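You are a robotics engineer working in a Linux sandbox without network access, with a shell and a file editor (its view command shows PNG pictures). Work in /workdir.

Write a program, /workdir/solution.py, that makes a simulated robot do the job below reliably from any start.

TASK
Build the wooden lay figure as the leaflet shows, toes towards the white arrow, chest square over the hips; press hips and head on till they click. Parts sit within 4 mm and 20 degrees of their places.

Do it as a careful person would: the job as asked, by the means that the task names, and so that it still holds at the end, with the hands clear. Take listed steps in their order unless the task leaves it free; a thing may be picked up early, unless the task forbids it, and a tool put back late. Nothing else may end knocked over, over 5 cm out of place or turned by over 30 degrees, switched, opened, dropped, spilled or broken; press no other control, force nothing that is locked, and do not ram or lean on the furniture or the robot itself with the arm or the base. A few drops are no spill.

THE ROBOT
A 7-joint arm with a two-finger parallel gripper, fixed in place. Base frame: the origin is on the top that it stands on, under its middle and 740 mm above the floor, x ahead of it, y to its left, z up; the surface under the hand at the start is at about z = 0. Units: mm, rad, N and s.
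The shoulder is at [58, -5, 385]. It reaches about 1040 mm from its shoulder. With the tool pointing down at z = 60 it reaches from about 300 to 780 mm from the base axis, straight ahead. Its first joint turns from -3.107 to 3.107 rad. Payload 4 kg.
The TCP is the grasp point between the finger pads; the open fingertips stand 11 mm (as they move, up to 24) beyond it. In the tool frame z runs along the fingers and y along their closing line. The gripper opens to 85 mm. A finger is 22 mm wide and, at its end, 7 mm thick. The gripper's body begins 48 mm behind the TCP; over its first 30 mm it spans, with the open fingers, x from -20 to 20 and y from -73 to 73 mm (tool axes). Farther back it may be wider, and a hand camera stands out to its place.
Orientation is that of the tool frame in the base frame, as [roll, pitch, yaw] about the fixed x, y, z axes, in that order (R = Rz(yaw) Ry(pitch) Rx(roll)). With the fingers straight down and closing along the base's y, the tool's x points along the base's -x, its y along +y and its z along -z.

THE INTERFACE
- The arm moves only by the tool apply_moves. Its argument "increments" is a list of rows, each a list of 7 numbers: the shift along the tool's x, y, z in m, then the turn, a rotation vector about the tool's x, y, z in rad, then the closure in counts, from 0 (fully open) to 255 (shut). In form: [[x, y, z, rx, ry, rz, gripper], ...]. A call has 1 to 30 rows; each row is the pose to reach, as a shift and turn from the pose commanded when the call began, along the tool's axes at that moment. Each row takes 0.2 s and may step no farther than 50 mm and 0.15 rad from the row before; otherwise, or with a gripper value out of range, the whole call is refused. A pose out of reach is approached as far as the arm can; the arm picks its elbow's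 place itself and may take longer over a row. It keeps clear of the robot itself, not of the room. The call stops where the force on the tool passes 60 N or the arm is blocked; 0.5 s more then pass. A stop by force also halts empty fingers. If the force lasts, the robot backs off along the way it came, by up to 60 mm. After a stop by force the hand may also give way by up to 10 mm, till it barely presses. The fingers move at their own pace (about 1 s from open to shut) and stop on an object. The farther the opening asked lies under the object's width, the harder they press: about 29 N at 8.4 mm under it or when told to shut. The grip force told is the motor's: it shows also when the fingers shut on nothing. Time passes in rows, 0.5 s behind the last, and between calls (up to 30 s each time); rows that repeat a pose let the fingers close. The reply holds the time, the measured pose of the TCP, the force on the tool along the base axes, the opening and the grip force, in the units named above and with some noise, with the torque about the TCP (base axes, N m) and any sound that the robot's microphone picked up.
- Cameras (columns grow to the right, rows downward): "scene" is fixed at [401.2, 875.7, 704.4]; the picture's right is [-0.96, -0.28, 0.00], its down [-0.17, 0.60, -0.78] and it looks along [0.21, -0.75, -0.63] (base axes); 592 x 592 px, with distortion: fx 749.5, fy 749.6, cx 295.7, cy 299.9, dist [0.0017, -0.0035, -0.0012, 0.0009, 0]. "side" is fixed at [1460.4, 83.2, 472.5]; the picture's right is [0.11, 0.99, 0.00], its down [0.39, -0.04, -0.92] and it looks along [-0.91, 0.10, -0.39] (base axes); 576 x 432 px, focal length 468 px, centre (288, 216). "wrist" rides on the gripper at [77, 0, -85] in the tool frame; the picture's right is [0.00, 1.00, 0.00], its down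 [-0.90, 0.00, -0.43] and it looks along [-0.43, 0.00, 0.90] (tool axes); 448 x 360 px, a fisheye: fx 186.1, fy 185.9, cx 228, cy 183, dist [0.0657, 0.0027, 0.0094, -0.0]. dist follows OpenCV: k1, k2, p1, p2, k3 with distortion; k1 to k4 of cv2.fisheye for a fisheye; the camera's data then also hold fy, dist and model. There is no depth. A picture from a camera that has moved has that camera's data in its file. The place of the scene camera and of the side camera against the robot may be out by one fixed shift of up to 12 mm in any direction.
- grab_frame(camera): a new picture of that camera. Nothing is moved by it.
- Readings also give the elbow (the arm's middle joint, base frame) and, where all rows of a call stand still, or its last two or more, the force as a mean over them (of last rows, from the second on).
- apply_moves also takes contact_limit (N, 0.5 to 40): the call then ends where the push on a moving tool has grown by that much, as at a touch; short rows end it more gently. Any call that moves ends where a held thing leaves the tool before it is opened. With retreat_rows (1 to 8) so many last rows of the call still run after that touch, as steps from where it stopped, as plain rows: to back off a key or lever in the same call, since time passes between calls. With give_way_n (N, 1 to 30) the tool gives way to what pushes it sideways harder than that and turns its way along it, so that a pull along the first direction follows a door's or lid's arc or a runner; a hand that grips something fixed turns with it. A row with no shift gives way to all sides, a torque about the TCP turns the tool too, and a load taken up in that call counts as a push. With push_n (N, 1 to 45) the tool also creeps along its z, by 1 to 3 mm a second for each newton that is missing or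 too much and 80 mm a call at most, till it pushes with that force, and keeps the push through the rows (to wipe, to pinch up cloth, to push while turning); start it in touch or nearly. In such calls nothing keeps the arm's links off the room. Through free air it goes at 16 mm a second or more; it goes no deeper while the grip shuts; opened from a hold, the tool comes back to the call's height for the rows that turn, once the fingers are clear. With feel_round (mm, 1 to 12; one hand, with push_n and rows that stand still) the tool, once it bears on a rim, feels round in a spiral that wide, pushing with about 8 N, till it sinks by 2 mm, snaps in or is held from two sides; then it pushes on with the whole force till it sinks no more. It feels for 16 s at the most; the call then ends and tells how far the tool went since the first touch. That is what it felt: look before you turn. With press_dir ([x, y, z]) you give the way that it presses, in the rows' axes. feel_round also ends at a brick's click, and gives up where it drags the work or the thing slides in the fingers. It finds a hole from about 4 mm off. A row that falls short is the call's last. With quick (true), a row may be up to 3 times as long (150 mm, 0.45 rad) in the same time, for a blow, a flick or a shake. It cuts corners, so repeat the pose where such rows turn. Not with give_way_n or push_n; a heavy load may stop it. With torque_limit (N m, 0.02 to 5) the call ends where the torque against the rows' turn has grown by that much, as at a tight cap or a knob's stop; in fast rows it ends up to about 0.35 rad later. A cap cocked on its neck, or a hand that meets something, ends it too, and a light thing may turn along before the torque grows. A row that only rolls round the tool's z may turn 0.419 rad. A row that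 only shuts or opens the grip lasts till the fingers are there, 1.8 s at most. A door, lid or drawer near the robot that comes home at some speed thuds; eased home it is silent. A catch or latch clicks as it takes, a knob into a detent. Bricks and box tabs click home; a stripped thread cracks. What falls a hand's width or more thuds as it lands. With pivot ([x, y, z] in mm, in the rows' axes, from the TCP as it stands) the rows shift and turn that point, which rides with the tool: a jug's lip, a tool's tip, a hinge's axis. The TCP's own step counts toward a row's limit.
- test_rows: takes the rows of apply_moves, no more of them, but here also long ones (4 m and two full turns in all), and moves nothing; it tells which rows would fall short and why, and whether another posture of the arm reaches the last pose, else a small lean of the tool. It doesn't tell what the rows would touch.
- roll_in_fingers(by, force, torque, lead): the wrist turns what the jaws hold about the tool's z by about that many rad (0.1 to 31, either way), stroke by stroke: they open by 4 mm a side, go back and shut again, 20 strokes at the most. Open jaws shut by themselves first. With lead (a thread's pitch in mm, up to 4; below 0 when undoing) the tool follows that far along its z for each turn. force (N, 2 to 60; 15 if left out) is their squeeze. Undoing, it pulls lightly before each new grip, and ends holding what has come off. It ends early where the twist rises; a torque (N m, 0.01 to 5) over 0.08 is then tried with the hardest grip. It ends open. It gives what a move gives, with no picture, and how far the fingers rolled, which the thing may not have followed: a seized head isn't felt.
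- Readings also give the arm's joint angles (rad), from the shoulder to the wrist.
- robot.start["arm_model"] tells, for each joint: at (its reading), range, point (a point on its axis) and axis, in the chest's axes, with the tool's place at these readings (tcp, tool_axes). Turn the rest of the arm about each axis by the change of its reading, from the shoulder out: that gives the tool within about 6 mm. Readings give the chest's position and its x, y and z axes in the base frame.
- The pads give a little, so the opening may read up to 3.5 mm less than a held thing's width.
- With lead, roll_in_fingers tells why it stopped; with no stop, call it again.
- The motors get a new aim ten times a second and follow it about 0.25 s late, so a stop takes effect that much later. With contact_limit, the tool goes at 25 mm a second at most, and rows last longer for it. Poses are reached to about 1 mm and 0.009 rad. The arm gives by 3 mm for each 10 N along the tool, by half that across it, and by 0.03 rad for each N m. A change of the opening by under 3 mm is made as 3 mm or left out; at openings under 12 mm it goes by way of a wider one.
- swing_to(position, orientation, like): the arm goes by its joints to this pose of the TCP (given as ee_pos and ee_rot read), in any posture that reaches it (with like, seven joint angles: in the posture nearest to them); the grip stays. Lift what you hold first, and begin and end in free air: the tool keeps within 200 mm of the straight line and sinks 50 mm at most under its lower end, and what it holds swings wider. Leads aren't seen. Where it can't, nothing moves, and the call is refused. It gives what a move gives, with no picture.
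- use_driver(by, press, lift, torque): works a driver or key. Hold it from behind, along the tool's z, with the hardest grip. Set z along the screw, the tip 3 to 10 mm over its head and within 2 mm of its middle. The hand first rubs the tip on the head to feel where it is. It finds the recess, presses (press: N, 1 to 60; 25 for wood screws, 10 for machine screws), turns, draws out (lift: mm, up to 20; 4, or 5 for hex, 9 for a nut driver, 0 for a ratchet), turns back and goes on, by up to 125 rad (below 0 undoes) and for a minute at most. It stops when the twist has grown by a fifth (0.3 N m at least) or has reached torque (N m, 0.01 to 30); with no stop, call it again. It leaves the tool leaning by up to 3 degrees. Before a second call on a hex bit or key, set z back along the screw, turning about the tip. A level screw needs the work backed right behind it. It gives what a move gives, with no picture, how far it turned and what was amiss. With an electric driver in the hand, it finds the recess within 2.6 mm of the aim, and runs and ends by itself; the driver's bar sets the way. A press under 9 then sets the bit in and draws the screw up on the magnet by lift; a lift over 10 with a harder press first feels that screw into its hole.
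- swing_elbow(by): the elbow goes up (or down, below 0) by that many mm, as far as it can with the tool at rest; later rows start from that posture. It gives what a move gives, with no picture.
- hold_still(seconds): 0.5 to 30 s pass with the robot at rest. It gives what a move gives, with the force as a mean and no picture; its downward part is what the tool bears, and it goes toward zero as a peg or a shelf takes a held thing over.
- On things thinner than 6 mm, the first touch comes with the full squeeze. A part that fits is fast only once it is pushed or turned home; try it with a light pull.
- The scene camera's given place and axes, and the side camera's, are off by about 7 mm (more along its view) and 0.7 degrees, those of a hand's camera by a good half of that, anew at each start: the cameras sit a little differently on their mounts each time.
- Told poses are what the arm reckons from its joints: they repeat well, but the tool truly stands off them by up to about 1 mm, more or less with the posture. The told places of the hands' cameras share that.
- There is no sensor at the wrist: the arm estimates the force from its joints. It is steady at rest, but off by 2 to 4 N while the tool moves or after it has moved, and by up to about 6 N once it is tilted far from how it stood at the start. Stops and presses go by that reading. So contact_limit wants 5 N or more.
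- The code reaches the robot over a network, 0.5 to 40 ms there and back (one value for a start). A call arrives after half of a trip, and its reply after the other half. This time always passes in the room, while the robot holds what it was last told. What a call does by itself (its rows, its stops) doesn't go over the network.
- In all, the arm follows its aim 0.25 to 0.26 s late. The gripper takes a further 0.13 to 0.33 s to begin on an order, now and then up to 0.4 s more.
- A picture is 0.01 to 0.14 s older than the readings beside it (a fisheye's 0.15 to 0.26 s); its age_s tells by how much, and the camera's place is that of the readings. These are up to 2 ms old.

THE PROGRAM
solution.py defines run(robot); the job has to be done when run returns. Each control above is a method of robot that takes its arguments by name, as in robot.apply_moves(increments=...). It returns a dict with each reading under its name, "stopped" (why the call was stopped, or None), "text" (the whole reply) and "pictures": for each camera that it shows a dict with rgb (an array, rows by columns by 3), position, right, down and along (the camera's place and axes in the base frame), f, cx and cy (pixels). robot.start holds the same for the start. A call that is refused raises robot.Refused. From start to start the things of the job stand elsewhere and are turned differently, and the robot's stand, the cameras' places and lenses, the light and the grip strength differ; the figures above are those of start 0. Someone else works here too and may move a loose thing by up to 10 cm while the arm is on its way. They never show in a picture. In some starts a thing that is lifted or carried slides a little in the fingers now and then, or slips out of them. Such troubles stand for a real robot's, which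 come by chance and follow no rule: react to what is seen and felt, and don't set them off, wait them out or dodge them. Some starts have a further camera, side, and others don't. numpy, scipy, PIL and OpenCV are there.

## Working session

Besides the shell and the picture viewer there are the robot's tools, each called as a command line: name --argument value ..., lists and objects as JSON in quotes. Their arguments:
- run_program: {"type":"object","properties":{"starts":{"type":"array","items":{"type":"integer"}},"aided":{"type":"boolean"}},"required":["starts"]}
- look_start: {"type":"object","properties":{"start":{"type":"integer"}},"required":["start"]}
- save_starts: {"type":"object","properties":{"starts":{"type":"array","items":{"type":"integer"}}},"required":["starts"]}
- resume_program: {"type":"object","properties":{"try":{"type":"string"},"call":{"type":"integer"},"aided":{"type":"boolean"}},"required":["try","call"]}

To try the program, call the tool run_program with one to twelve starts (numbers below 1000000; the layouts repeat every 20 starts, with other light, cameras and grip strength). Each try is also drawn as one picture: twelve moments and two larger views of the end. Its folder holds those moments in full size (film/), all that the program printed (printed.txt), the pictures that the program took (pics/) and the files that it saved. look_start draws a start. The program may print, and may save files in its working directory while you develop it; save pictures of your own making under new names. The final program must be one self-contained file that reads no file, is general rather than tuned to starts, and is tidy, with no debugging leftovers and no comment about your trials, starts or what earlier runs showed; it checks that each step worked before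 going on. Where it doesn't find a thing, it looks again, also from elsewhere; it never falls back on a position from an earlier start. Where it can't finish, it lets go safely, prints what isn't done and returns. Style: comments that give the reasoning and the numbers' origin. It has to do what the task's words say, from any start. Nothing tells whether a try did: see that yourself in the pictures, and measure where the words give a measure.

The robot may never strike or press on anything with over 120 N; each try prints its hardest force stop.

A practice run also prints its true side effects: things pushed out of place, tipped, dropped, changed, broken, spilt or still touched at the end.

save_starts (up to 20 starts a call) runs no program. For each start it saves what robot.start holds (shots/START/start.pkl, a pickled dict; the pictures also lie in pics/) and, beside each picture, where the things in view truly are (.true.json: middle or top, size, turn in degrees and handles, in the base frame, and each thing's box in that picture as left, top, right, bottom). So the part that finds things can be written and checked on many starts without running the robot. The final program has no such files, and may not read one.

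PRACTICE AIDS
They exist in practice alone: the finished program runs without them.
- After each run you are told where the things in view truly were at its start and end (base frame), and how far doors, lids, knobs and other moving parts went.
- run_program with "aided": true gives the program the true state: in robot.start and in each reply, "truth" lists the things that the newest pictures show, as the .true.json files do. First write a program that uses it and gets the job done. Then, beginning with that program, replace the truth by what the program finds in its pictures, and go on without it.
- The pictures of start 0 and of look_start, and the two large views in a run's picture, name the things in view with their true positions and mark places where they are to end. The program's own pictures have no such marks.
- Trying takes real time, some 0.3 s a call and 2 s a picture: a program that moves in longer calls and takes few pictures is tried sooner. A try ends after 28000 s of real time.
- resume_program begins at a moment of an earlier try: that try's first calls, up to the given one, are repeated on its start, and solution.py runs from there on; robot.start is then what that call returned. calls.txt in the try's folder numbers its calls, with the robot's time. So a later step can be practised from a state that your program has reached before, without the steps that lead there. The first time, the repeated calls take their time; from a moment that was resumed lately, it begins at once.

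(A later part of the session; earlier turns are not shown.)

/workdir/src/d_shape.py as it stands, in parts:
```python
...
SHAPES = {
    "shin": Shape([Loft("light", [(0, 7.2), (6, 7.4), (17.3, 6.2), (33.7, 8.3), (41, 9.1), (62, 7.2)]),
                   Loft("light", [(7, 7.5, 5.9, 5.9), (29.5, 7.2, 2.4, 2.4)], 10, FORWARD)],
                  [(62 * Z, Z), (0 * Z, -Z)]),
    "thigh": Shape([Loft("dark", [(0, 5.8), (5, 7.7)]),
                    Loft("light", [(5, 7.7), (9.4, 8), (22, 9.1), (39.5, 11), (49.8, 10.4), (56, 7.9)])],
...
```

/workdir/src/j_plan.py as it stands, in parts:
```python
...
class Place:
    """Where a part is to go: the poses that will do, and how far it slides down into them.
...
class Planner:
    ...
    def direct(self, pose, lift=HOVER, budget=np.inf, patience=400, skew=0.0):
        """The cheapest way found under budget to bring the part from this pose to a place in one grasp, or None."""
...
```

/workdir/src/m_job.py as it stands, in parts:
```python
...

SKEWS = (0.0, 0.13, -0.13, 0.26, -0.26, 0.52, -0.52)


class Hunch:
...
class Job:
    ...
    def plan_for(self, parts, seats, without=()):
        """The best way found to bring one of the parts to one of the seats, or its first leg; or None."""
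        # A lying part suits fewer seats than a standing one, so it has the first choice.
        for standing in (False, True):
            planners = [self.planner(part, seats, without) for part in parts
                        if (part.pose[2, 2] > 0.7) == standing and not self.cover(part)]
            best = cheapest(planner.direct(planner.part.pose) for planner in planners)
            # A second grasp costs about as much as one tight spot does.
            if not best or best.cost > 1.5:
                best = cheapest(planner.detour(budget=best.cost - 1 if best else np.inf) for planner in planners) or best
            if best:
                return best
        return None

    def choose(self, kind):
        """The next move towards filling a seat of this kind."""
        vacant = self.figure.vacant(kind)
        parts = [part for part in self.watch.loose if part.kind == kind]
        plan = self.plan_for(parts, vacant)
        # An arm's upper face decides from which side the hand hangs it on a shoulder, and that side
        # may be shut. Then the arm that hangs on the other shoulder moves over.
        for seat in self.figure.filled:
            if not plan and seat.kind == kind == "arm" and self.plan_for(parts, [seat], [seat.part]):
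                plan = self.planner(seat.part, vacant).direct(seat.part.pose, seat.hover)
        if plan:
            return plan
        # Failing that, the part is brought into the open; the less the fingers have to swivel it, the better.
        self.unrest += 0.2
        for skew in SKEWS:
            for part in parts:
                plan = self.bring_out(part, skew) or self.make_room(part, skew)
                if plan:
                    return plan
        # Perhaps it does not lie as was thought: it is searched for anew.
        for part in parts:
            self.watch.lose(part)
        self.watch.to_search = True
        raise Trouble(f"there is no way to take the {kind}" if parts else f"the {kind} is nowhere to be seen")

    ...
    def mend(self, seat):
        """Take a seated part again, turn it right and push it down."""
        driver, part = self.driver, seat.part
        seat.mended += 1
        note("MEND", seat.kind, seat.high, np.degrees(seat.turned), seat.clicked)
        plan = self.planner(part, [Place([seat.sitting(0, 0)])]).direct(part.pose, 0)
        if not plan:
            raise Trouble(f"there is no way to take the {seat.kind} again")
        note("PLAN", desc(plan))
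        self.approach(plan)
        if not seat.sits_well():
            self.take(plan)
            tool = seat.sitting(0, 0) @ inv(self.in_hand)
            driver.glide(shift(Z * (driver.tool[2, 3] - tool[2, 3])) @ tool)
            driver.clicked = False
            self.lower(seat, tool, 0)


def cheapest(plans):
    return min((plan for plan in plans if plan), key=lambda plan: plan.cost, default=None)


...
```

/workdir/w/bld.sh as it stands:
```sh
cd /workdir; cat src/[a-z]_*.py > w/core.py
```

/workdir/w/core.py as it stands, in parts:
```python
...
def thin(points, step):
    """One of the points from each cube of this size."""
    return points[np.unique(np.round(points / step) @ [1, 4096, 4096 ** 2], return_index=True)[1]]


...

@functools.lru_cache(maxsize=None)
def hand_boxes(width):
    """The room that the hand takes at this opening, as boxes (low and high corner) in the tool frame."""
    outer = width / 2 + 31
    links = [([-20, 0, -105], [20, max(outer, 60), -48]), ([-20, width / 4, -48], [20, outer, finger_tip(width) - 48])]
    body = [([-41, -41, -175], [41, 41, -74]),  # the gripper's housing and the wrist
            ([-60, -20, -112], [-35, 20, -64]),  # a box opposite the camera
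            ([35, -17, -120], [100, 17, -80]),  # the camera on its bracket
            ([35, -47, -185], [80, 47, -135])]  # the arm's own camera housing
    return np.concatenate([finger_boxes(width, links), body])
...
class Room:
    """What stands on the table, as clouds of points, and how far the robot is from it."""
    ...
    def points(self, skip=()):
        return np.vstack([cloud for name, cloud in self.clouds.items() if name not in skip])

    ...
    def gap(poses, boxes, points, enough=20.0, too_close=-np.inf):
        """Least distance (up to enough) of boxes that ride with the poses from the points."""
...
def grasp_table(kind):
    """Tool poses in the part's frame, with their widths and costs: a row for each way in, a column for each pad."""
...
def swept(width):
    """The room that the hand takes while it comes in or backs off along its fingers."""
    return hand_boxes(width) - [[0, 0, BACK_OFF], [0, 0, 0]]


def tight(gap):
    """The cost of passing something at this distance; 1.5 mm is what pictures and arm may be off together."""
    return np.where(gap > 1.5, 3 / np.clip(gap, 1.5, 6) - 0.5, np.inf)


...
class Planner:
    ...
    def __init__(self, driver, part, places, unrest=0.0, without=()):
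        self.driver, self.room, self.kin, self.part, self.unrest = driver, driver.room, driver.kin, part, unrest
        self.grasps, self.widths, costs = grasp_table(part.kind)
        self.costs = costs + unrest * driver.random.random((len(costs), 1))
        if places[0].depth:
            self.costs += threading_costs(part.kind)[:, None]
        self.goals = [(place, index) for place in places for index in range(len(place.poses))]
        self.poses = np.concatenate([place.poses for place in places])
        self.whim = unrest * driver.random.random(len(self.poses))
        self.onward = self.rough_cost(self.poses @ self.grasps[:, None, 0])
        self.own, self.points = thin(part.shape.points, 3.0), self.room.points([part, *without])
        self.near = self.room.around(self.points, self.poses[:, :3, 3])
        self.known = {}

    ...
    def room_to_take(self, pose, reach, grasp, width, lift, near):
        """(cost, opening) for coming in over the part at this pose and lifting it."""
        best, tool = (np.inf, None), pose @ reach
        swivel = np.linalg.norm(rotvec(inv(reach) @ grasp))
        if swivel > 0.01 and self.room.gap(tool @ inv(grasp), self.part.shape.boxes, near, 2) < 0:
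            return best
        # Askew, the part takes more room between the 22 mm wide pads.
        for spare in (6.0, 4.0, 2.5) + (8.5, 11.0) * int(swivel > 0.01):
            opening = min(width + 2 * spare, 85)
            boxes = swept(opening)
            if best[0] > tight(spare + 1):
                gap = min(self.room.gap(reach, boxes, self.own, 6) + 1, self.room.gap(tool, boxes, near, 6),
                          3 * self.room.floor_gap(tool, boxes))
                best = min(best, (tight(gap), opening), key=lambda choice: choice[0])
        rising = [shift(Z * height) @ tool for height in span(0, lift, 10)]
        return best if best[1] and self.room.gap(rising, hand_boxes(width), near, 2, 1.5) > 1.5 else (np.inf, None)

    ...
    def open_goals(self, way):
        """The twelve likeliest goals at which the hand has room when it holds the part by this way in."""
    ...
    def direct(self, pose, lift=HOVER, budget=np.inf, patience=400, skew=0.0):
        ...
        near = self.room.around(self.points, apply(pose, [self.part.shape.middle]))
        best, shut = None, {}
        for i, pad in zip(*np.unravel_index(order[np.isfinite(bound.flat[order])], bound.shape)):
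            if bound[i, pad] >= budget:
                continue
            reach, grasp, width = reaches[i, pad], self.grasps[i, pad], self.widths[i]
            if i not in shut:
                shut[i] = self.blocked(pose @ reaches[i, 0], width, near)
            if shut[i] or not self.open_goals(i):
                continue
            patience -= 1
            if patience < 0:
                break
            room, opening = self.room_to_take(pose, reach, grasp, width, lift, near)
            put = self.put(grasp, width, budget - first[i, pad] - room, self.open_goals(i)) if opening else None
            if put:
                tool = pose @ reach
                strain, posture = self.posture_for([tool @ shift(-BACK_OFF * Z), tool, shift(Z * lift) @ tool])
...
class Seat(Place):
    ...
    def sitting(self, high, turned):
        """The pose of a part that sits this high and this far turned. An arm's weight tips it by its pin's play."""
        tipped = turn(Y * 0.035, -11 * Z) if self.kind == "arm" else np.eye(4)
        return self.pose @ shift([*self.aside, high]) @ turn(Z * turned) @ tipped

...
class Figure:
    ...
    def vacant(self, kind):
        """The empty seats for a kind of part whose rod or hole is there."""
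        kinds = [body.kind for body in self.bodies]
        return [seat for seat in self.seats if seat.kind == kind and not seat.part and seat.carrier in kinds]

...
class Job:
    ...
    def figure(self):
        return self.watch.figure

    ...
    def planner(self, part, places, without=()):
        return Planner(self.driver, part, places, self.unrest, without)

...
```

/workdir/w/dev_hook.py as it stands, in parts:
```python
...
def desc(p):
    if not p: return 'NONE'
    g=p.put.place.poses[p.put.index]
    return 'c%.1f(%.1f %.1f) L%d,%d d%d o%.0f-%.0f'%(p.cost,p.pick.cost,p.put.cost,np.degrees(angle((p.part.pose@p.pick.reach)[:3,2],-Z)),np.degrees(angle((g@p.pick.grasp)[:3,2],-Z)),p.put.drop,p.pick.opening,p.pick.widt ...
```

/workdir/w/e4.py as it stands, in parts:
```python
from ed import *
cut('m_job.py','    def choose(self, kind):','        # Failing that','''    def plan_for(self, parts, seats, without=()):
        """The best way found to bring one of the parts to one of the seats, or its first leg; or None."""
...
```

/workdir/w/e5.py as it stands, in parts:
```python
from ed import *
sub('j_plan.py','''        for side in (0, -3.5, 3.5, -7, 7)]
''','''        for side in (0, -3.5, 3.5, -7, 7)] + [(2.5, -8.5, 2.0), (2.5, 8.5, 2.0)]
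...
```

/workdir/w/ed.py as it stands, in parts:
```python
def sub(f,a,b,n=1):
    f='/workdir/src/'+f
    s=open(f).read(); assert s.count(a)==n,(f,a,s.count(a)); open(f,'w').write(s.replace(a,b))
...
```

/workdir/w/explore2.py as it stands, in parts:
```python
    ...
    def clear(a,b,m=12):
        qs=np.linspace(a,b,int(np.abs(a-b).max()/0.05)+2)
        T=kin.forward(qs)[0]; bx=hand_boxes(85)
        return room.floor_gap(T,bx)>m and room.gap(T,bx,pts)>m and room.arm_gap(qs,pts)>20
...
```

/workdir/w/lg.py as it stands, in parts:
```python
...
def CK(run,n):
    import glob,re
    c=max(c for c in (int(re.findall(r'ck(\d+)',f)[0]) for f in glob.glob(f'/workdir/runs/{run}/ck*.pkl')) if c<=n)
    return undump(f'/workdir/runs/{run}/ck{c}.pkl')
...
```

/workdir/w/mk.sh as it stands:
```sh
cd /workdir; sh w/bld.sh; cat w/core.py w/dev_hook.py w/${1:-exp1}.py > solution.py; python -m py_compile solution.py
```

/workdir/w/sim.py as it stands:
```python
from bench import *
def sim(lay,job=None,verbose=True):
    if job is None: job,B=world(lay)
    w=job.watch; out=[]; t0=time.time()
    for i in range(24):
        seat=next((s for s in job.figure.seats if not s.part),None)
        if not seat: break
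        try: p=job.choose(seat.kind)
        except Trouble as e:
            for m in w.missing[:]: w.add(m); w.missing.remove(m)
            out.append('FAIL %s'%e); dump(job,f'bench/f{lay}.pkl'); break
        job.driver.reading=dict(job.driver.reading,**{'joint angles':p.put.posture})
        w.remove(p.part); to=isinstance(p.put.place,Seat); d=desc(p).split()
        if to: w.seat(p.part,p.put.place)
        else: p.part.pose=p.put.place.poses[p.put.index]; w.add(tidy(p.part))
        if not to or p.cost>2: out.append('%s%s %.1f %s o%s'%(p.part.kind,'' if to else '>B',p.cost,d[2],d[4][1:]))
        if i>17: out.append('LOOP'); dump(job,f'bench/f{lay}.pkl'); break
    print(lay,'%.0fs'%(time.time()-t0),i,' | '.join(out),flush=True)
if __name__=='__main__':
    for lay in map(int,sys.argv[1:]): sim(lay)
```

```bash
cd /workdir/w; export OMP_NUM_THREADS=1 OPENBLAS_NUM_THREADS=1; cat ed.py; python - <<'E'
from ed import *
sub('j_plan','''def tight(gap):''','''@functools.lru_cache(maxsize=None)
def clears_itself(kind, way, pad):
    """Whether the hand can come in to a grasp of the table without meeting the part itself."""
    grasps, widths, _ = grasp_table(kind)
    return any(Room.gap(grasps[way, pad], swept(widths[way] + 2 * spare), SHAPES[kind].sparse, 2) > 0.5
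               for spare in (6.0, 2.5))


def tight(gap):''')
sub('j_plan','''            if shut[i] or not self.open_goals(i):
''','''            if shut[i] or not clears_itself(self.part.kind, i, pad) or not self.open_goals(i):
''')
sub('j_plan','''        self.own, self.points = thin(part.shape.points, 3.0), self.room.points([part, *without])
''','''        self.points = self.room.points([part, *without])
''')
sub('j_plan','self.room.gap(reach, boxes, self.own, 6)','self.room.gap(reach, boxes, self.part.shape.sparse, 6)')
E
cat ../src/d_shape.py
```

```text
def sub(f,a,b,n=1):
    f='/workdir/src/'+f
    s=open(f).read(); assert s.count(a)==n,(f,a,s.count(a)); open(f,'w').write(s.replace(a,b))
def cut(f,a,b,new):
    f='/workdir/src/'+f
    s=open(f).read(); assert s.count(a)==1,(f,a,s.count(a)); i=s.index(a); j=s.index(b,i+1) if b else len(s); open(f,'w').write(s[:i]+new+s[j:])
# --------------------------------------------------------------------------
# Shapes of the things
# --------------------------------------------------------------------------

WOODS = ("light", "dark")


class Loft:
    """A solid through cross-sections along its own z axis.

    Each section is (z, half-width in x[, half-width in y[, middle in y]]); power 2 makes it
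    an ellipse, a high power a rectangle.
    """

    def __init__(self, colour, sections, power=2.0, place=np.eye(4), sides=32):
        self.colour, self.power, self.place = colour, power, place
        self.sections = np.array([(list(s) + [s[1], 0][len(s) - 2:]) for s in sections], float)
        ends = self.sections[[0, -1]] * [1, 0.001, 0.001, 1]
        z, rx, ry, middle = np.vstack([ends[0], self.sections, ends[1]]).T[..., None]
        t = np.arange(sides) * 2 * np.pi / sides
        size = (np.abs(np.cos(t)) ** power + np.abs(np.sin(t)) ** power) ** (1 / power)
        mesh = np.stack([rx * np.cos(t) / size, ry * np.sin(t) / size + middle, z + 0 * t], -1)
        self.mesh = mesh = apply(place, mesh)
        self.middle = (mesh.min((0, 1)) + mesh.max((0, 1))) / 2
        self.radius = np.linalg.norm(mesh - self.middle, axis=2).max()
        onward = np.roll(mesh, -1, 1)
        self.normals = unit(np.cross(onward[1:] - mesh[:-1], mesh[1:] - onward[:-1]))
        self.middles = (mesh[1:] + onward[:-1]) / 2
        # Every edge of the mesh, with the two faces that meet in it.
        index = np.arange(mesh.shape[0] * sides).reshape(-1, sides)
        self.edges = np.vstack([
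            np.stack([index[1:-1], np.roll(index[1:-1], -1, 1), index[:-2], index[1:-1]], -1).reshape(-1, 4),
            np.stack([index[:-1], index[1:], np.roll(index[:-1], 1, 1), index[:-1]], -1).reshape(-1, 4)])

    def inside(self, points):
        x, y, z = np.moveaxis(apply(inv(self.place), points), -1, 0)
        heights = self.sections[:, 0]
        rx, ry, middle = (np.interp(z, heights, column) for column in self.sections.T[1:])
        hit = (z > heights[0]) & (z < heights[-1]) & (np.abs(x) < rx) & (np.abs(y - middle) < ry)
        hit[hit] = np.abs(x / rx)[hit] ** self.power + np.abs((y - middle) / ry)[hit] ** self.power < 1
        return hit

    def hides(self, eye, points, colours):
        """Whether the solid stands before the points; or behind those of its own wood, where no edge shows."""
        rays = unit(points - eye)
        nearest = rays @ (self.middle - eye)
        close = np.linalg.norm(eye + nearest[:, None] * rays - self.middle, axis=1) < self.radius
        hit = np.zeros(len(points), bool)
        if close.any():
            same = np.logical_and(self.colour in WOODS, np.asarray(colours) == self.colour)
            farthest = np.where(same, np.inf, np.linalg.norm(points - eye, axis=1) - 1.5)[close, None]
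            depth = nearest[close, None] + span(-self.radius, self.radius, max(2.5, self.radius / 30))
            hit[close] = (self.inside(eye + depth[..., None] * rays[close, None]) & (depth > 0) & (depth < farthest)).any(1)
        return hit

    def outline(self, eye, step):
        """Points of the outline as seen from eye, about step rad apart, with their outward normals."""
        normals, corners = self.normals.reshape(-1, 3), self.mesh.reshape(-1, 3)
        facing = np.sum(normals * (eye - self.middles.reshape(-1, 3)), 1) > 0
        a, b, left, right = self.edges[facing[self.edges[:, 2]] != facing[self.edges[:, 3]]].T
        length = np.concatenate([[0], np.cumsum(angle(corners[a] - eye, corners[b] - eye))])
        along = np.interp(np.arange(step / 2, length[-1], step), length, np.arange(len(length)))
        i = along.astype(int)
        edge = corners[b[i]] - corners[a[i]]
        points = corners[a[i]] + (along - i)[:, None] * edge
        out = unit(np.cross(edge, points - eye))
        return points, out * np.sign(np.sum(out * (normals[left[i]] + normals[right[i]]), 1))[:, None]

    def surface(self, step):
        """Points all over the solid, about step mm apart."""
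        mesh = self.mesh
        for axis in (0, 1):
            mesh = np.moveaxis(np.concatenate([mesh, mesh[:, :1]], 1) if axis else mesh, axis, 0)
            mesh = np.concatenate([np.linspace(a, b, int(np.linalg.norm(b - a, axis=-1).max() / step * 2) + 2)
                                   for a, b in zip(mesh, mesh[1:])])
        return thin(mesh.reshape(-1, 3), step)


class Shape:
    """A rigid thing made of lofts; holes are (mouth, outward direction), marks are flat painted lofts."""

    def __init__(self, lofts, holes=(), marks=(), step=2.0):
        self.lofts, self.holes, self.marks = lofts, holes, marks
        self.points = np.vstack([loft.surface(step) for loft in lofts])
        self.tree = cKDTree(self.points)
        corners = np.vstack([loft.mesh.reshape(-1, 3) for loft in lofts])
        # Boxes round slices of about 20 mm stand in for the shape where it is carried.
        slices = [piece for points in (loft.surface(step) for loft in lofts)
                  for piece in np.array_split(points[np.argsort(points[:, 2])], int(np.ptp(points[:, 2]) / 20) + 1)]
        self.boxes = np.array([[piece.min(0), piece.max(0)] for piece in slices])
        self.hull = corners[ConvexHull(corners).vertices]
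        self.middle = (corners.min(0) + corners.max(0)) / 2
        self.half = corners.max(0) - self.middle
        self.radius = np.linalg.norm(corners - self.middle, axis=1).max()

    def inside(self, points):
        return np.any([loft.inside(points) for loft in self.lofts], 0)

    def hides(self, eye, points, colours):
        return np.any([loft.hides(eye, points, colours) for loft in self.lofts], 0)

    def outline(self, eye, step):
        """The edges that show from eye, about step rad apart: points, outward normals, and each point's colour."""
        found = []
        for loft in [*self.lofts, *self.marks]:
            points, normals = loft.outline(eye, step)
            free = ~self.hides(eye, points + 0.8 * normals, loft.colour)
            found.append((points[free], normals[free], np.full(free.sum(), loft.colour)))
        return [np.concatenate(column) for column in zip(*found)]


def block(colour, low, high):
    half, middle = np.subtract(high, low) / 2, np.add(high, low) / 2
    return Loft(colour, [(-half[2], *half[:2]), (half[2], *half[:2])], 200, shift(middle), sides=8)


def rod(low, high, x=0.0, y=0.0):
    return Loft("steel", [(low, 1.2), (low + 1, 1.8), (high - 1, 1.8), (high, 1.2)], place=shift([x, y, 0]), sides=12)


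# All sizes were measured on calibrated close-ups. A part's frame is the one that it has in the
# standing figure: z up along its bore or pin, the toes towards -y, the origin where it seats.
BORE = 2.4                          # radius of the holes
LEG_X, SHOULDER_X = 12.4, 21.0      # from the figure's middle to a leg rod and to a shoulder hole
LIMB_X = 17.6                       # from an arm's pin out to its limb
BOARD_TOP, DISC_TOP, ROD_TOP = 9.0, 25.0, 150.0
DISC_RADIUS = 50.0                  # of the disc's flat top
BOARD_HALF = np.array([320.0, 135.0])
FORWARD, OUTWARD = axes(Z, -Y), axes(Z, X)
SHAPES = {
    "shin": Shape([Loft("light", [(0, 7.2), (6, 7.4), (17.3, 6.2), (33.7, 8.3), (41, 9.1), (62, 7.2)]),
                   Loft("light", [(7, 7.5, 5.9, 5.9), (29.5, 7.2, 2.4, 2.4)], 10, FORWARD)],
                  [(62 * Z, Z), (0 * Z, -Z)]),
    "thigh": Shape([Loft("dark", [(0, 5.8), (5, 7.7)]),
                    Loft("light", [(5, 7.7), (9.4, 8), (22, 9.1), (39.5, 11), (49.8, 10.4), (56, 7.9)])],
                   [(56 * Z, Z)]),
    "hips": Shape([Loft("light", [(0, 22.7, 13.7), (4.5, 26, 15.7), (14.6, 25.9, 15.6), (27.7, 19.2, 11.1)], 2.6),
                   rod(27, 102)], [(x * X, -Z) for x in (-LEG_X, LEG_X)]),
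    "ball": Shape([Loft("dark", [(0, 9), (2.1, 10.9), (4.7, 12.5), (8, 13.3), (11.3, 12.5), (13.9, 10.9), (16, 9)])],
                  [(16 * Z, Z), (0 * Z, -Z)]),
    "chest": Shape([Loft("light", [(0, 18.3, 11.4), (13.3, 23.1, 13.9), (32.6, 28.2, 17), (44.9, 29, 17.5),
                                   (50, 28.5, 17.2)], 2.6)],
                   [(x * X + 50 * Z, Z) for x in (-SHOULDER_X, 0, SHOULDER_X)] + [(0 * Z, -Z)]),
    "arm": Shape([Loft("light", [(-94.1, 2.2), (-88.3, 5.4), (-79.4, 5.5), (-73.3, 4.3), (-52.9, 6.1), (-46.2, 5.4),
                                 (-13, 7.3), (0, 6.1)], place=shift(LIMB_X * X)),
                  Loft("dark", [(-5.3, 5.8, 4.5, 5.5), (-4.1, 6.8, 5.5, 5.5), (16, 6.8, 5.5, 5.5), (21.5, 5.3, 3.4, 3.2)],
                       8, OUTWARD),
                  rod(-22, 0.5)]),
    "head": Shape([Loft("light", [(0, 5.8), (6.2, 6.7), (8.3, 5.7), (10.6, 7), (15.1, 10.7), (22.9, 13.3), (27.9, 14),
                                  (34.1, 13.3), (40.7, 8.9), (43, 3.5)])], [(0 * Z, -Z)]),
    # The stand, the board and the leaflet have their origins on the table.
    "stand": Shape([Loft("black", [(BOARD_TOP, 55), (21.2, 55), (DISC_TOP, DISC_RADIUS)], sides=96),
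                    rod(DISC_TOP - 1, ROD_TOP, -LEG_X), rod(DISC_TOP - 1, ROD_TOP, LEG_X)],
                   marks=[Loft("white", [(35.3, 12.8, 0.15), (48.5, 0.1, 0.15)], 200, shift(DISC_TOP * Z) @ FORWARD, 8)],
                   step=2.5),
    "board": Shape([block("grey", [*-BOARD_HALF, BOARD_TOP - 1], [*BOARD_HALF, BOARD_TOP])], step=50),
    # On the board: a T-shaped holder and the pins on which the parts may be kept.
    "holder": Shape([block("light", [240, 41, BOARD_TOP], [260, 59, 87]), block("light", [220, 40, 87], [280, 60, 109])],
                    step=4),
    "pins": Shape([rod(BOARD_TOP, BOARD_TOP + height, x, y) for x, y, height in
                   [(-250, 60, 22), (-140, -60, 22), (150, 70, 22), (140, -60, 22),
                    (-140 - LEG_X, 60, 8), (-140 + LEG_X, 60, 8), (250, -70, 8)]]),
    # A wedge; its origin is the middle of its front edge.
    "leaflet": Shape([Loft("white", [(0, 210, 96, 96), (265, 210, 2, 141)], 200, sides=8)], step=12),
}
PARTS = {"shin": 2, "thigh": 2, "hips": 1, "ball": 1, "chest": 1, "arm": 2, "head": 1}
ROUND = ("thigh", "ball", "head")  # turned on a lathe: alike all round
# Hips and chest have no front or back, and the ball has no top.
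TWINS = {"hips": [np.eye(4), turn(np.pi * Z)], "chest": [np.eye(4), turn(np.pi * Z)],
         "ball": [np.eye(4), turn(np.pi * X, 8 * Z)]}
# The directions in a part that can point down when it is at rest.
RESTS = {"shin": [(0, 0, -1), (1, 0, -0.03), (-1, 0, -0.03)], "thigh": [(0, 0, -1), (0, -1, -0.09), (0, 0, 1)],
         "hips": [(0, 1, 0.15), (0, 0, -1)], "ball": [(0, 0, -1), (0, -1, 0)],
         "chest": [(0, 0, -1), (0, 1, -0.17), (0, 0, 1)], "arm": [(0, 1, -0.02), (0, -1, -0.02)],
         "head": [(0, -1, -0.25), (0, 0, -1)]}


def mouth(kind):
    """The point of a part that goes in first: the tip of an arm's pin, or the lower end of a bore."""
    return -22 * Z if kind == "arm" else 0 * Z


def spins(kind):
    """The turns of a round part about its axis, in steps of 15 degrees."""
    return [turn(Z * yaw) for yaw in np.arange(24 if kind in ROUND else 1) * np.pi / 12]


def alike(kind):
    """The turns that leave a part looking the same."""
    return [spin @ twin for spin in spins(kind) for twin in TWINS.get(kind, [np.eye(4)])]


def nearest_alike(kind, pose, model):
    """Of the poses that put a part just where this pose does, the one most like the model."""
    poses = [pose @ twin for twin in TWINS.get(kind, [np.eye(4)])]
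    if kind in ROUND:
        poses = [axes(model[:3, 1], T[:3, 2], T[:3, 3]) for T in poses]
    return max(poses, key=lambda T: np.sum(T[:3, :3] * model[:3, :3]))


def grounded(kind, pose):
    """The pose shifted so that the part touches a level top at z = 0, its middle over the origin."""
    shape = SHAPES[kind]
    return shift(-np.append(apply(pose, shape.middle)[:2], apply(pose, shape.hull)[:, 2].min())) @ pose


def rest_poses(kind):
    """The ways in which a part may rest on a level top."""
    return [grounded(kind, axes(Y if down[1] == 0 else X, -np.array(down, float)).T) for down in RESTS[kind]]


def safe_rests(kind):
    """The ways to set a part down: the ball would roll off its side, and nothing is better off upside down."""
    return [rest for rest in rest_poses(kind) if rest[2, 2] > (0.9 if kind == "ball" else -0.9)]

Traceback (most recent call last):
  File "<stdin>", line 2, in <module>
  File "/workdir/w/ed.py", line 3, in sub
    s=open(f).read(); assert s.count(a)==n,(f,a,s.count(a)); open(f,'w').write(s.replace(a,b))
      ~~~~^^^
FileNotFoundError: [Errno 2] No such file or directory: '/workdir/src/j_plan'
```

```bash
cd /workdir/w; export OMP_NUM_THREADS=1 OPENBLAS_NUM_THREADS=1; python - <<'E'
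from ed import *
sub('j_plan.py','''def tight(gap):''','''@functools.lru_cache(maxsize=None)
def clears_itself(kind, way, pad):
    """Whether the hand can come in to a grasp of the table without meeting the part itself."""
    grasps, widths, _ = grasp_table(kind)
    return any(Room.gap(grasps[way, pad], swept(widths[way] + 2 * spare), SHAPES[kind].sparse, 2) > 0.5
               for spare in (6.0, 2.5))


def tight(gap):''')
sub('j_plan.py','''            if shut[i] or not self.open_goals(i):
''','''            if shut[i] or not clears_itself(self.part.kind, i, pad) or not self.open_goals(i):
''')
sub('j_plan.py','''        self.own, self.points = thin(part.shape.points, 3.0), self.room.points([part, *without])
''','''        self.points = self.room.points([part, *without])
''')
sub('j_plan.py','self.room.gap(reach, boxes, self.own, 6)','self.room.gap(reach, boxes, self.part.shape.sparse, 6)')
sub('d_shape.py','''        self.tree = cKDTree(self.points)
''','''        self.tree, self.sparse = cKDTree(self.points), thin(self.points, 3.0)
''')
E
sh bld.sh; python - <<'E'
from lg import *
from collections import Counter
for run,n in (('017_start78',533),('017_start64',599),('017_start64',903),('017_start64',918)):
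    job=CK(run,n); job.driver.kin.refused=[]
    for seat in job.figure.filled:
        if seat.kind!='arm': continue
        p=seat.part
        for name,pl,lift in (('mend',job.planner(p,[Place([seat.sitting(0,0)])]),0),('swap',job.planner(p,job.figure.vacant('arm')),seat.hover)):
            C=Counter(); rt=pl.room_to_take
            def room_to_take(pose,reach,grasp,width,lift,near):
                r=rt(pose,reach,grasp,width,lift,near); C[bool(r[1])]+=1; return r
            pl.room_to_take=room_to_take
            t=time.time(); x=pl.direct(p.pose,lift); print(run,n,name,desc(x),'%.1f'%(time.time()-t),dict(C), x and (x.pick.grasp[:3,3],x.pick.grasp[:3,1])); C.clear()
E
```

```text
017_start78 533 mend c0.6(0.5 0.1) L2,2 d0 o26-14 4.5 {False: 382, True: 18} (array([21.1, -0. ,  0.3]), array([-0., -1.,  0.]))
017_start78 533 swap NONE 3.2 {False: 400} None
017_start64 599 mend c0.6(0.5 0.1) L2,2 d0 o26-14 4.0 {False: 382, True: 18} (array([21.1, -0. ,  0.3]), array([-0., -1.,  0.]))
017_start64 599 swap NONE 3.1 {False: 400} None
017_start64 903 mend c0.7(0.5 0.1) L2,2 d0 o26-14 2.8 {True: 228, False: 143} (array([21.1, -0. ,  0.3]), array([-0., -1.,  0.]))
017_start64 903 swap c1.2(0.5 0.8) L9,7 d8 o26-14 1.1 {True: 61} (array([ 6.74,  0.  , 21.2 ]), array([0., 1., 0.]))
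017_start64 918 mend c1.0(0.8 0.2) L2,2 d0 o26-14 3.7 {False: 358, True: 11} (array([21.1, -0. ,  0.3]), array([-0., -1.,  0.]))
017_start64 918 swap NONE 2.9 {False: 400} None
```

```bash
cd /workdir/w; export OMP_NUM_THREADS=1 OPENBLAS_NUM_THREADS=1; python - <<'E'
from ed import *
sub('m_job.py','''                plan = self.planner(seat.part, vacant).direct(seat.part.pose, seat.hover)
''','''                plan = self.planner(seat.part, vacant).direct(seat.part.pose, seat.hover, patience=THOROUGH)
''')
sub('m_job.py','''        plan = self.planner(part, [Place([seat.sitting(0, 0)])]).direct(part.pose, 0)
''','''        plan = self.planner(part, [Place([seat.sitting(0, 0)])]).direct(part.pose, 0, patience=THOROUGH)
''')
sub('m_job.py','''            best = cheapest(planner.direct(planner.part.pose) for planner in planners)
''','''            best = cheapest(planner.direct(planner.part.pose, patience=THOROUGH // 3) for planner in planners)
''')
sub('m_job.py','''SKEWS = (0.0, 0.13, -0.13, 0.26, -0.26, 0.52, -0.52)
''','''SKEWS = (0.0, 0.13, -0.13, 0.26, -0.26, 0.52, -0.52)
THOROUGH = 3000  # grasps to try on a part in the figure, where its neighbours rule out most of the easy ones
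''')
E
sh bld.sh; python - <<'E'
from lg import *
from collections import Counter
for run,n in (('017_start78',533),('017_start64',599),('017_start64',786),('017_start64',903),('017_start64',918)):
    job=CK(run,n); job.driver.kin.refused=[]
    for seat in job.figure.filled:
        if seat.kind!='arm': continue
        p=seat.part
        for name,pl,lift in (('mend',job.planner(p,[Place([seat.sitting(0,0)])]),0),('swap',job.planner(p,job.figure.vacant('arm')),seat.hover)):
            C=Counter(); rt=pl.room_to_take
            def room_to_take(pose,reach,grasp,width,lift,near):
                r=rt(pose,reach,grasp,width,lift,near); C[bool(r[1])]+=1; return r
            pl.room_to_take=room_to_take
            t=time.time(); x=pl.direct(p.pose,lift,patience=THOROUGH); print(run,n,name,desc(x),'%.1f'%(time.time()-t),dict(C), x and (x.pick.grasp[:3,3],x.pick.grasp[:3,1])); C.clear()
E
cat ../src/g_drive.py
```

```text
017_start78 533 mend c0.6(0.5 0.1) L2,2 d0 o26-14 4.2 {False: 400, True: 19} (array([21.1, -0. ,  0.3]), array([-0., -1.,  0.]))
017_start78 533 swap c1.4(1.1 0.2) L9,7 d2 o26-14 4.5 {False: 627, True: 5} (array([ 7.52,  0.  , 27.15]), array([0., 1., 0.]))
017_start64 599 mend c0.6(0.5 0.1) L2,2 d0 o26-14 4.0 {False: 408, True: 20} (array([21.1, -0. ,  0.3]), array([-0., -1.,  0.]))
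017_start64 599 swap c1.4(1.2 0.2) L9,7 d2 o26-14 4.6 {False: 640, True: 5} (array([ 7.52,  0.  , 27.15]), array([0., 1., 0.]))
017_start64 786 mend c0.6(0.5 0.1) L2,2 d0 o26-14 4.0 {False: 402, True: 21} (array([21.1, -0. ,  0.3]), array([-0., -1.,  0.]))
017_start64 786 swap c1.4(1.1 0.2) L9,7 d2 o26-14 4.6 {False: 654, True: 5} (array([ 7.52,  0.  , 27.15]), array([0., 1., 0.]))
017_start64 903 mend c0.7(0.5 0.1) L2,2 d0 o26-14 2.7 {True: 228, False: 143} (array([21.1, -0. ,  0.3]), array([-0., -1.,  0.]))
017_start64 903 swap c1.2(0.5 0.8) L9,7 d8 o26-14 1.1 {True: 61} (array([ 6.74,  0.  , 21.2 ]), array([0., 1., 0.]))
017_start64 918 mend c1.0(0.8 0.2) L2,2 d0 o26-14 3.7 {False: 358, True: 11} (array([21.1, -0. ,  0.3]), array([-0., -1.,  0.]))
017_start64 918 swap c1.9(1.3 0.5) L17,14 d2 o26-14 4.2 {False: 577, True: 4} (array([10.  ,  0.  , 26.66]), array([0., 1., 0.]))
def closure_for(width):
    """The closure in counts that gives this opening: 0 is 85 mm, 255 is shut."""
    return int(np.clip(round((85.1 - width) / 0.332), 0, 255))


class Driver:
    """Moves the arm clear of what the room holds, works the fingers and takes pictures."""

    CLEAR = 10.0  # mm kept round the hand and its load on the way between places

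    def __init__(self, robot):
        self.robot, self.reading = robot, robot.start
        self.kin = Kinematics(robot.start)
        self.room = Room(self.kin)
        self.mountings = {camera: Mounting() for camera in ("wrist", "scene")}
        self.closure, self.clicked, self.random = 0, False, np.random.default_rng(0)
        self.load = None  # the held part, with its pose in the tool frame
        self.view = None  # the wrist camera's last picture
        self.aim, self.drift = self.told, np.eye(4)

    @property
    def joints(self):
        return np.array(self.reading["joint angles"], float)

    @property
    def width(self):
        return float(self.reading["gripper_width"])

    @property
    def told(self):
        return frame(Rotation.from_euler("xyz", self.reading["ee_rot"]).as_matrix(), self.reading["ee_pos"])

    @property
    def tool(self):
        """The tool's pose. The camera's told place is the finer reading, so the last picture trims it."""
        return self.told @ self.drift

    def clearance(self, poses, points, enough=20.0, too_close=-np.inf):
        """Least distance (up to enough) of the hand and its load, at these tool poses, from the points and the table."""
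        solids = [(poses, hand_boxes(self.width))]
        if self.load:
            solids.append((poses @ self.load.pose, self.load.shape.boxes))
        for solid in solids:
            enough = min(enough, self.room.floor_gap(*solid))
            if enough > too_close:
                enough = self.room.gap(*solid, points, enough, too_close)
        return enough

    def call(self, control, **arguments):
        """Work one of the robot's controls; keep the readings, and whether a click was heard."""
        self.reading = control(**arguments)
        self.clicked |= bool(re.search(r"^heard:.*(click|snap)", self.reading["text"], re.MULTILINE))

    def rest(self):
        self.call(self.robot.hold_still, seconds=0.5)

    def look(self, camera="wrist"):
        """A picture, after a rest that is longer than a picture's age."""
        self.rest()
        picture = self.robot.grab_frame(camera=camera)["pictures"][camera]
        if camera != "wrist":
            return View(picture, self.mountings[camera])
        self.view = View(picture, self.mountings[camera], self.width)
        self.drift = inv(self.told) @ self.view.tool
        if self.load:
            self.view.carried = [Body(self.load.kind, self.view.tool @ self.load.pose)]
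        return self.view

    def grip(self, width):
        self.closure = closure_for(width)
        self.move(np.zeros((1, 6)))

    def move(self, rows, **options):
        """Run rows of (shift in mm, turn); tells whether something stopped them."""
        increments = [[*map(float, row[:3] / 1000), *map(float, row[3:]), self.closure] for row in rows]
        self.call(self.robot.apply_moves, increments=increments, **options)
        stopped = self.reading["stopped"] is not None
        self.aim = self.aim @ frame(turn(rows[-1][3:])[:3, :3], rows[-1][:3])
        # Rows count from the commanded pose, which the arm follows in steps of 1 mm and 0.009 rad.
        # Keeping track of it saves adding that error twice; after a stop it is no longer known.
        miss = inv(self.aim) @ self.told
        if stopped or "push_n" in options or np.linalg.norm(miss[:3, 3]) > 2.5 or np.linalg.norm(rotvec(miss)) > 0.025:
            self.aim = self.told
        return stopped

    def glide(self, goal, step=30.0, **options):
        """A straight move with rows of at most step mm; tells whether something stopped it."""
        way = inv(self.aim @ self.drift) @ goal
        way = np.concatenate([way[:3, 3], rotvec(way)])
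        count = int(np.clip(np.ceil(max(np.linalg.norm(way[:3]) / step, np.linalg.norm(way[3:]) / 0.12)), 1, 30))
        return self.move(np.outer(np.arange(1, count + 1) / count, way), **options)

    def nudge(self, offset, **options):
        """A straight move by this offset (base axes) from where the tool is aimed."""
        return self.glide(shift(offset) @ self.aim @ self.drift, **options)

    def push_down(self, most, far=6.5):
        """Press with a growing force till a click is heard, the force is most or the tool sank far; then ease off.

        The arm gives twice as much along the tool as across it, so a leaning tool has to aim
        that much more along itself, or it would shove the loose stand aside.
        """
        start, idle = self.told, self.reading["force"][2]
        way = np.append(unit(-start[2, :3] * [1, 1, 2]), np.zeros(3))
        sent = sunk = 0.0
        while not self.clicked and self.reading["force"][2] - idle < most and sunk < far and sent < 16:
            self.move([way])
            sent, sunk = sent + 1, (inv(start) @ self.told)[:3, 3] @ way[:3]
            note("  push", sent, sunk, self.reading["force"][2] - idle, self.clicked)
        self.move([-(sent - sunk + 0.3) * way])
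        self.aim = self.told

    def get_clear(self):
        """Rise gently till the hand is clear of everything, as a route needs it to be."""
        for _ in range(6):
            if self.clearance(self.tool, self.room.points()) > 3 or self.nudge(20 * Z, contact_limit=10):
                return

    def can_glide(self, ways, points, margin):
        """Whether the straight moves (from, to) are clear, and the arm can follow the first."""
        poses = np.array([between(*way, share) for way in ways for share in (0.2, 0.4, 0.7, 1)])
        if self.clearance(poses, points, margin + 1, margin) <= margin:
            return False
        postures = self.track(self.joints, poses[[1, 3]])
        return postures is not None and self.room.arm_gap(postures, points) > 8

    def track(self, q, poses):
        """The postures that follow the poses from q on, or None where the arm can't."""
        postures = []
        for goal in poses:
            found, arrived = self.kin.solve(goal, q)
            if not arrived[0] or np.abs(found[0] - q).max() > 1.0:
                return None
            q = found[0]
            postures.append(q)
        return np.array(postures)

    def free(self, a, b, points, margin):
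        """Whether the swing from posture a to b is clear."""
        ends = self.kin.forward([a, (a + b) / 2, b])[0]
        way = np.linalg.norm(np.diff(ends[:, :3, 3], axis=0), axis=1).sum()
        q = np.linspace(a, b, int(max(way / 12, np.abs(a - b).max() / 0.08)) + 2)
        return (self.room.arm_gap(q, points) > margin
                and self.clearance(self.kin.forward(q)[0], points, margin + 1, margin) > margin)

    def route(self, goal):
        """Postures to swing through to reach the posture goal: straight, or over what is in the way."""
        points, ends = self.room.points(), np.array([self.joints, goal])
        poses = self.kin.forward(ends)[0]
        # An end that is itself close to something sets the margin for the leg that touches it.
        margins = [min(self.CLEAR, 0.7 * self.clearance(T, points)) for T in poses]
        if margins[1] < 1.0:
            return None
        if min(margins) > 0.6 * self.CLEAR and self.free(*ends, points, min(margins)):
            return [goal]
        for height in sorted({*(poses[:, 2, 3].max() + 40, poses[:, 2, 3].min() + 60), 200, 290, 380, 470}):
            legs = [self.climb(q, T, height, points, margin) for q, T, margin in zip(ends, poses, margins)]
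            if all(legs) and self.free(legs[0][-1], legs[1][-1], points, min(self.CLEAR, 1.4 * max(margins))):
                return legs[0][1:] + legs[1][::-1]
        return None

    def climb(self, q, T, height, points, margin):
        """A clear way from posture q up to a TCP height: straight up, slanting, or first out from under something."""
        rise = height - T[2, 3]
        if rise < 5:
            return [q]
        inward = -unit(T[:3, 3] * [1, 1, 0])
        ways = [[way / way[2] * rise] for way in (Z, Z + 0.6 * inward, Z - 0.5 * T[:3, 2], Z - 0.6 * inward)]
        ways += [[aside, aside + rise * Z] for aside in (far * heading(k * np.pi / 4) for far in (30, 70) for k in range(8))]
        for way in ways:
            leg = [q]
            for a, b in zip([0 * Z] + way, way):
                end = self.track(leg[-1], [shift(a + (b - a) * s) @ T for s in (0.33, 0.67, 1)])
                if end is None or not self.free(leg[-1], end[-1], points, margin):
                    break
                leg.append(end[-1])
            else:
                return leg
        return None

    def swing(self, route):
        """Swing through the postures, in steps short enough for the robot's limits on a swing's path."""
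        for goal in route:
            begin = self.joints
            if np.abs(goal - begin).max() < 0.004:
                continue
            for count in range(int(np.ceil(np.abs(goal - begin).max() / 1.3)), 30):
                q = np.linspace(begin, goal, 2 * count + 1)
                spots = self.kin.forward(q)[0][:, :3, 3]
                bow = spots[1::2] - (spots[:-1:2] + spots[2::2]) / 2
                if np.linalg.norm(bow, axis=1).max() < 100 and bow[:, 2].min() > -30:
                    break
            for posture in q[2::2]:
                self.swing_to(posture)

    def swing_to(self, posture):
        """One swing; where the robot refuses it, the same way in halves."""
        T = self.kin.forward(posture)[0][0]
        try:
            self.call(self.robot.swing_to, position=T[:3, 3].tolist(), like=posture.tolist(),
                      orientation=Rotation.from_matrix(T[:3, :3]).as_euler("xyz").tolist())
        except self.robot.Refused as refusal:
            if np.abs(posture - self.joints).max() < 0.15:
                self.kin.refused.append(posture)
                raise Trouble(f"the robot refused a swing ({refusal})") from None
            self.swing_to((self.joints + posture) / 2)
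            self.swing_to(posture)
        self.aim = T
        if self.reading["stopped"] or np.linalg.norm(self.tool[:3, 3] - T[:3, 3]) > 10:
            self.aim = self.told
            raise Trouble(f"a swing ended early ({self.reading['stopped']})")

    def effort(self, q):
        """What speaks against postures: the way there, and their strain."""
        return 0.3 * np.abs(q - self.joints) @ [1.5, 1.5, 0.7, 1, 0.6, 0.8, 0.4] + self.kin.strain(q)

    def go_to_any(self, choices, tries=12):
        """Swing to the best of the (cost, tool pose) choices that is clear and in reach; tells if one was."""
        self.get_clear()
        points, found = self.room.points(), []
        for cost, T in sorted(choices, key=lambda choice: choice[0]):
            if len(found) >= tries or (found and cost > min(found)[0]):
                break
            if self.clearance(T, points, 20, self.CLEAR) > 1.5 * self.CLEAR:
                q = self.kin.postures(T)
                if len(q):
                    efforts = self.effort(q)
                    found.append((cost + efforts.min(), q[efforts.argmin()].tolist()))
        for _, q in sorted(found):
            route = self.route(np.array(q))
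            if route:
                self.swing(route)
                return True
        return False
```

```bash
cd /workdir/w; export OMP_NUM_THREADS=1 OPENBLAS_NUM_THREADS=1; (timeout 560 python sim.py 0 1 2 3 4 5 6 7 8 9 > o1.txt 2>&1 &) ; timeout 560 python sim.py 10 11 12 13 14 15 16 17 18 19 > o2.txt 2>&1; sleep 5; cat o1.txt o2.txt
```

```text
0 31s 13 shin>B 0.5 L15,14 o30-18 | hips>B 3.0 L30,36 o64-52 | hips 2.3 L46,52 o64-52 | arm>B 4.3 L2,1 o40-28 | arm 3.3 L58,29 o40-28 | arm 5.1 L51,37 o33-28
1 28s 14 hips>B 1.7 L3,6 o64-52 | arm>B 5.1 L1,1 o40-28 | arm 3.4 L58,30 o40-28 | arm>B 7.0 L37,37 o45-33 | arm 3.4 L58,30 o40-28 | head>B 2.0 L25,29 o41-29
2 51s 16 shin>B 0.6 L6,7 o30-18 | hips>B 2.0 L3,1 o64-52 | arm>B 4.8 L8,8 o40-28 | arm 3.3 L58,30 o40-28 | arm>B 6.5 L37,38 o20-12 | arm 3.3 L58,30 o40-28 | head>B 2.9 L47,47 o56-44
3 40s 14 hips>B 3.4 L22,11 o40-28 | arm>B 5.3 L1,1 o24-12 | arm 3.4 L58,29 o40-28 | arm>B 5.9 L8,8 o40-28 | arm 3.4 L58,29 o40-28
4 39s 13 shin>B 3.2 L24,24 o30-18 | arm>B 6.1 L36,1 o41-33 | arm 3.5 L58,30 o40-28 | arm 7.0 L21,75 o33-28
5 17s 12 hips>B 3.9 L2,6 o64-52 | hips 2.5 L46,52 o64-52 | arm 3.2 L57,30 o40-28 | arm 3.6 L58,30 o40-28
6 19s 11 hips 3.0 L58,45 o64-52 | arm 4.7 L13,75 o40-28 | arm>B 6.7 L13,15 o45-33 | arm 3.9 L58,30 o36-28
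7 39s 14 hips>B 3.3 L18,6 o64-52 | arm>B 5.5 L1,1 o24-12 | arm 3.4 L58,29 o40-28 | arm>B 6.9 L23,23 o17-12 | arm 3.4 L58,29 o40-28
8 35s 13 hips>B 4.3 L21,8 o40-28 | hips 2.1 L61,37 o64-52 | arm>B 5.1 L8,8 o40-28 | arm 3.5 L58,29 o40-28 | arm>B 6.5 L8,8 o24-12 | arm 4.3 L58,30 o40-28
10 41s 14 shin>B 2.2 L4,1 o30-18 | arm>B 4.9 L1,1 o24-12 | arm 3.3 L43,45 o40-28 | arm>B 3.5 L30,30 o50-33skew7 | arm 4.1 L13,75 o40-28 | head>B 4.0 L26,26 o40-28
11 24s 12 shin>B 3.0 L2,1 o30-18 | shin 2.4 L58,29 o30-18 | arm 3.5 L22,67 o40-28 | arm>B 5.6 L1,1 o40-28 | arm 4.4 L58,29 o40-28 | head 2.9 L21,60 o40-28
12 31s 14 shin>B 3.1 L24,24 o30-18 | hips>B 2.6 L23,16 o64-52 | arm>B 5.5 L31,1 o45-33 | arm 3.3 L58,30 o40-28 | arm>B 5.7 L0,1 o45-33 | arm 3.3 L58,30 o40-28
13 29s 14 hips>B 0.4 L13,6 o64-52 | hips>B 2.4 L1,1 o64-52 | hips 2.1 L46,52 o64-52 | ball 2.1 L29,29 o35-27 | arm 3.3 L6,90 o26-14 | arm>B 5.7 L3,1 o40-28 | arm 3.7 L58,30 o40-28
14 21s 11 arm 3.7 L58,30 o40-28 | arm>B 5.0 L3,1 o40-28 | arm 3.6 L58,29 o40-28 | head 3.0 L23,59 o40-28
15 28s 11 arm 5.1 L26,60 o40-28 | arm 5.5 L51,37 o33-28 | head 2.4 L29,52 o40-28
16 47s 12 arm 3.3 L55,29 o40-28 | arm>B 8.5 L40,37 o45-33 | arm 4.1 L51,37 o40-28 | head 4.5 L15,82 o40-28
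17 25s 13 shin 2.1 L5,82 o30-18 | hips>B 2.3 L6,1 o64-52 | hips 2.1 L61,37 o64-52 | arm>B 4.9 L2,1 o40-28 | arm 3.4 L58,30 o40-28 | arm>B 7.4 L26,30 o45-33 | arm 4.4 L58,29 o40-28 | head 2.1 L21,59 o40-28
18 23s 13 hips>B 2.3 L17,21 o64-52 | arm 3.6 L59,30 o40-28 | arm>B 4.4 L1,1 o40-28 | arm 3.3 L58,30 o40-28
19 27s 12 hips 2.8 L32,60 o64-52 | arm>B 4.2 L1,1 o40-28 | arm 3.3 L58,30 o40-28 | arm 5.0 L51,37 o36-28
```

```bash
cd /workdir; rm -rf bak/src_018; cp -r src bak/src_018; sh w/mk.sh exp1; python -c "import ast;ast.parse(open('solution.py').read())"
```

```text
(no output)
```

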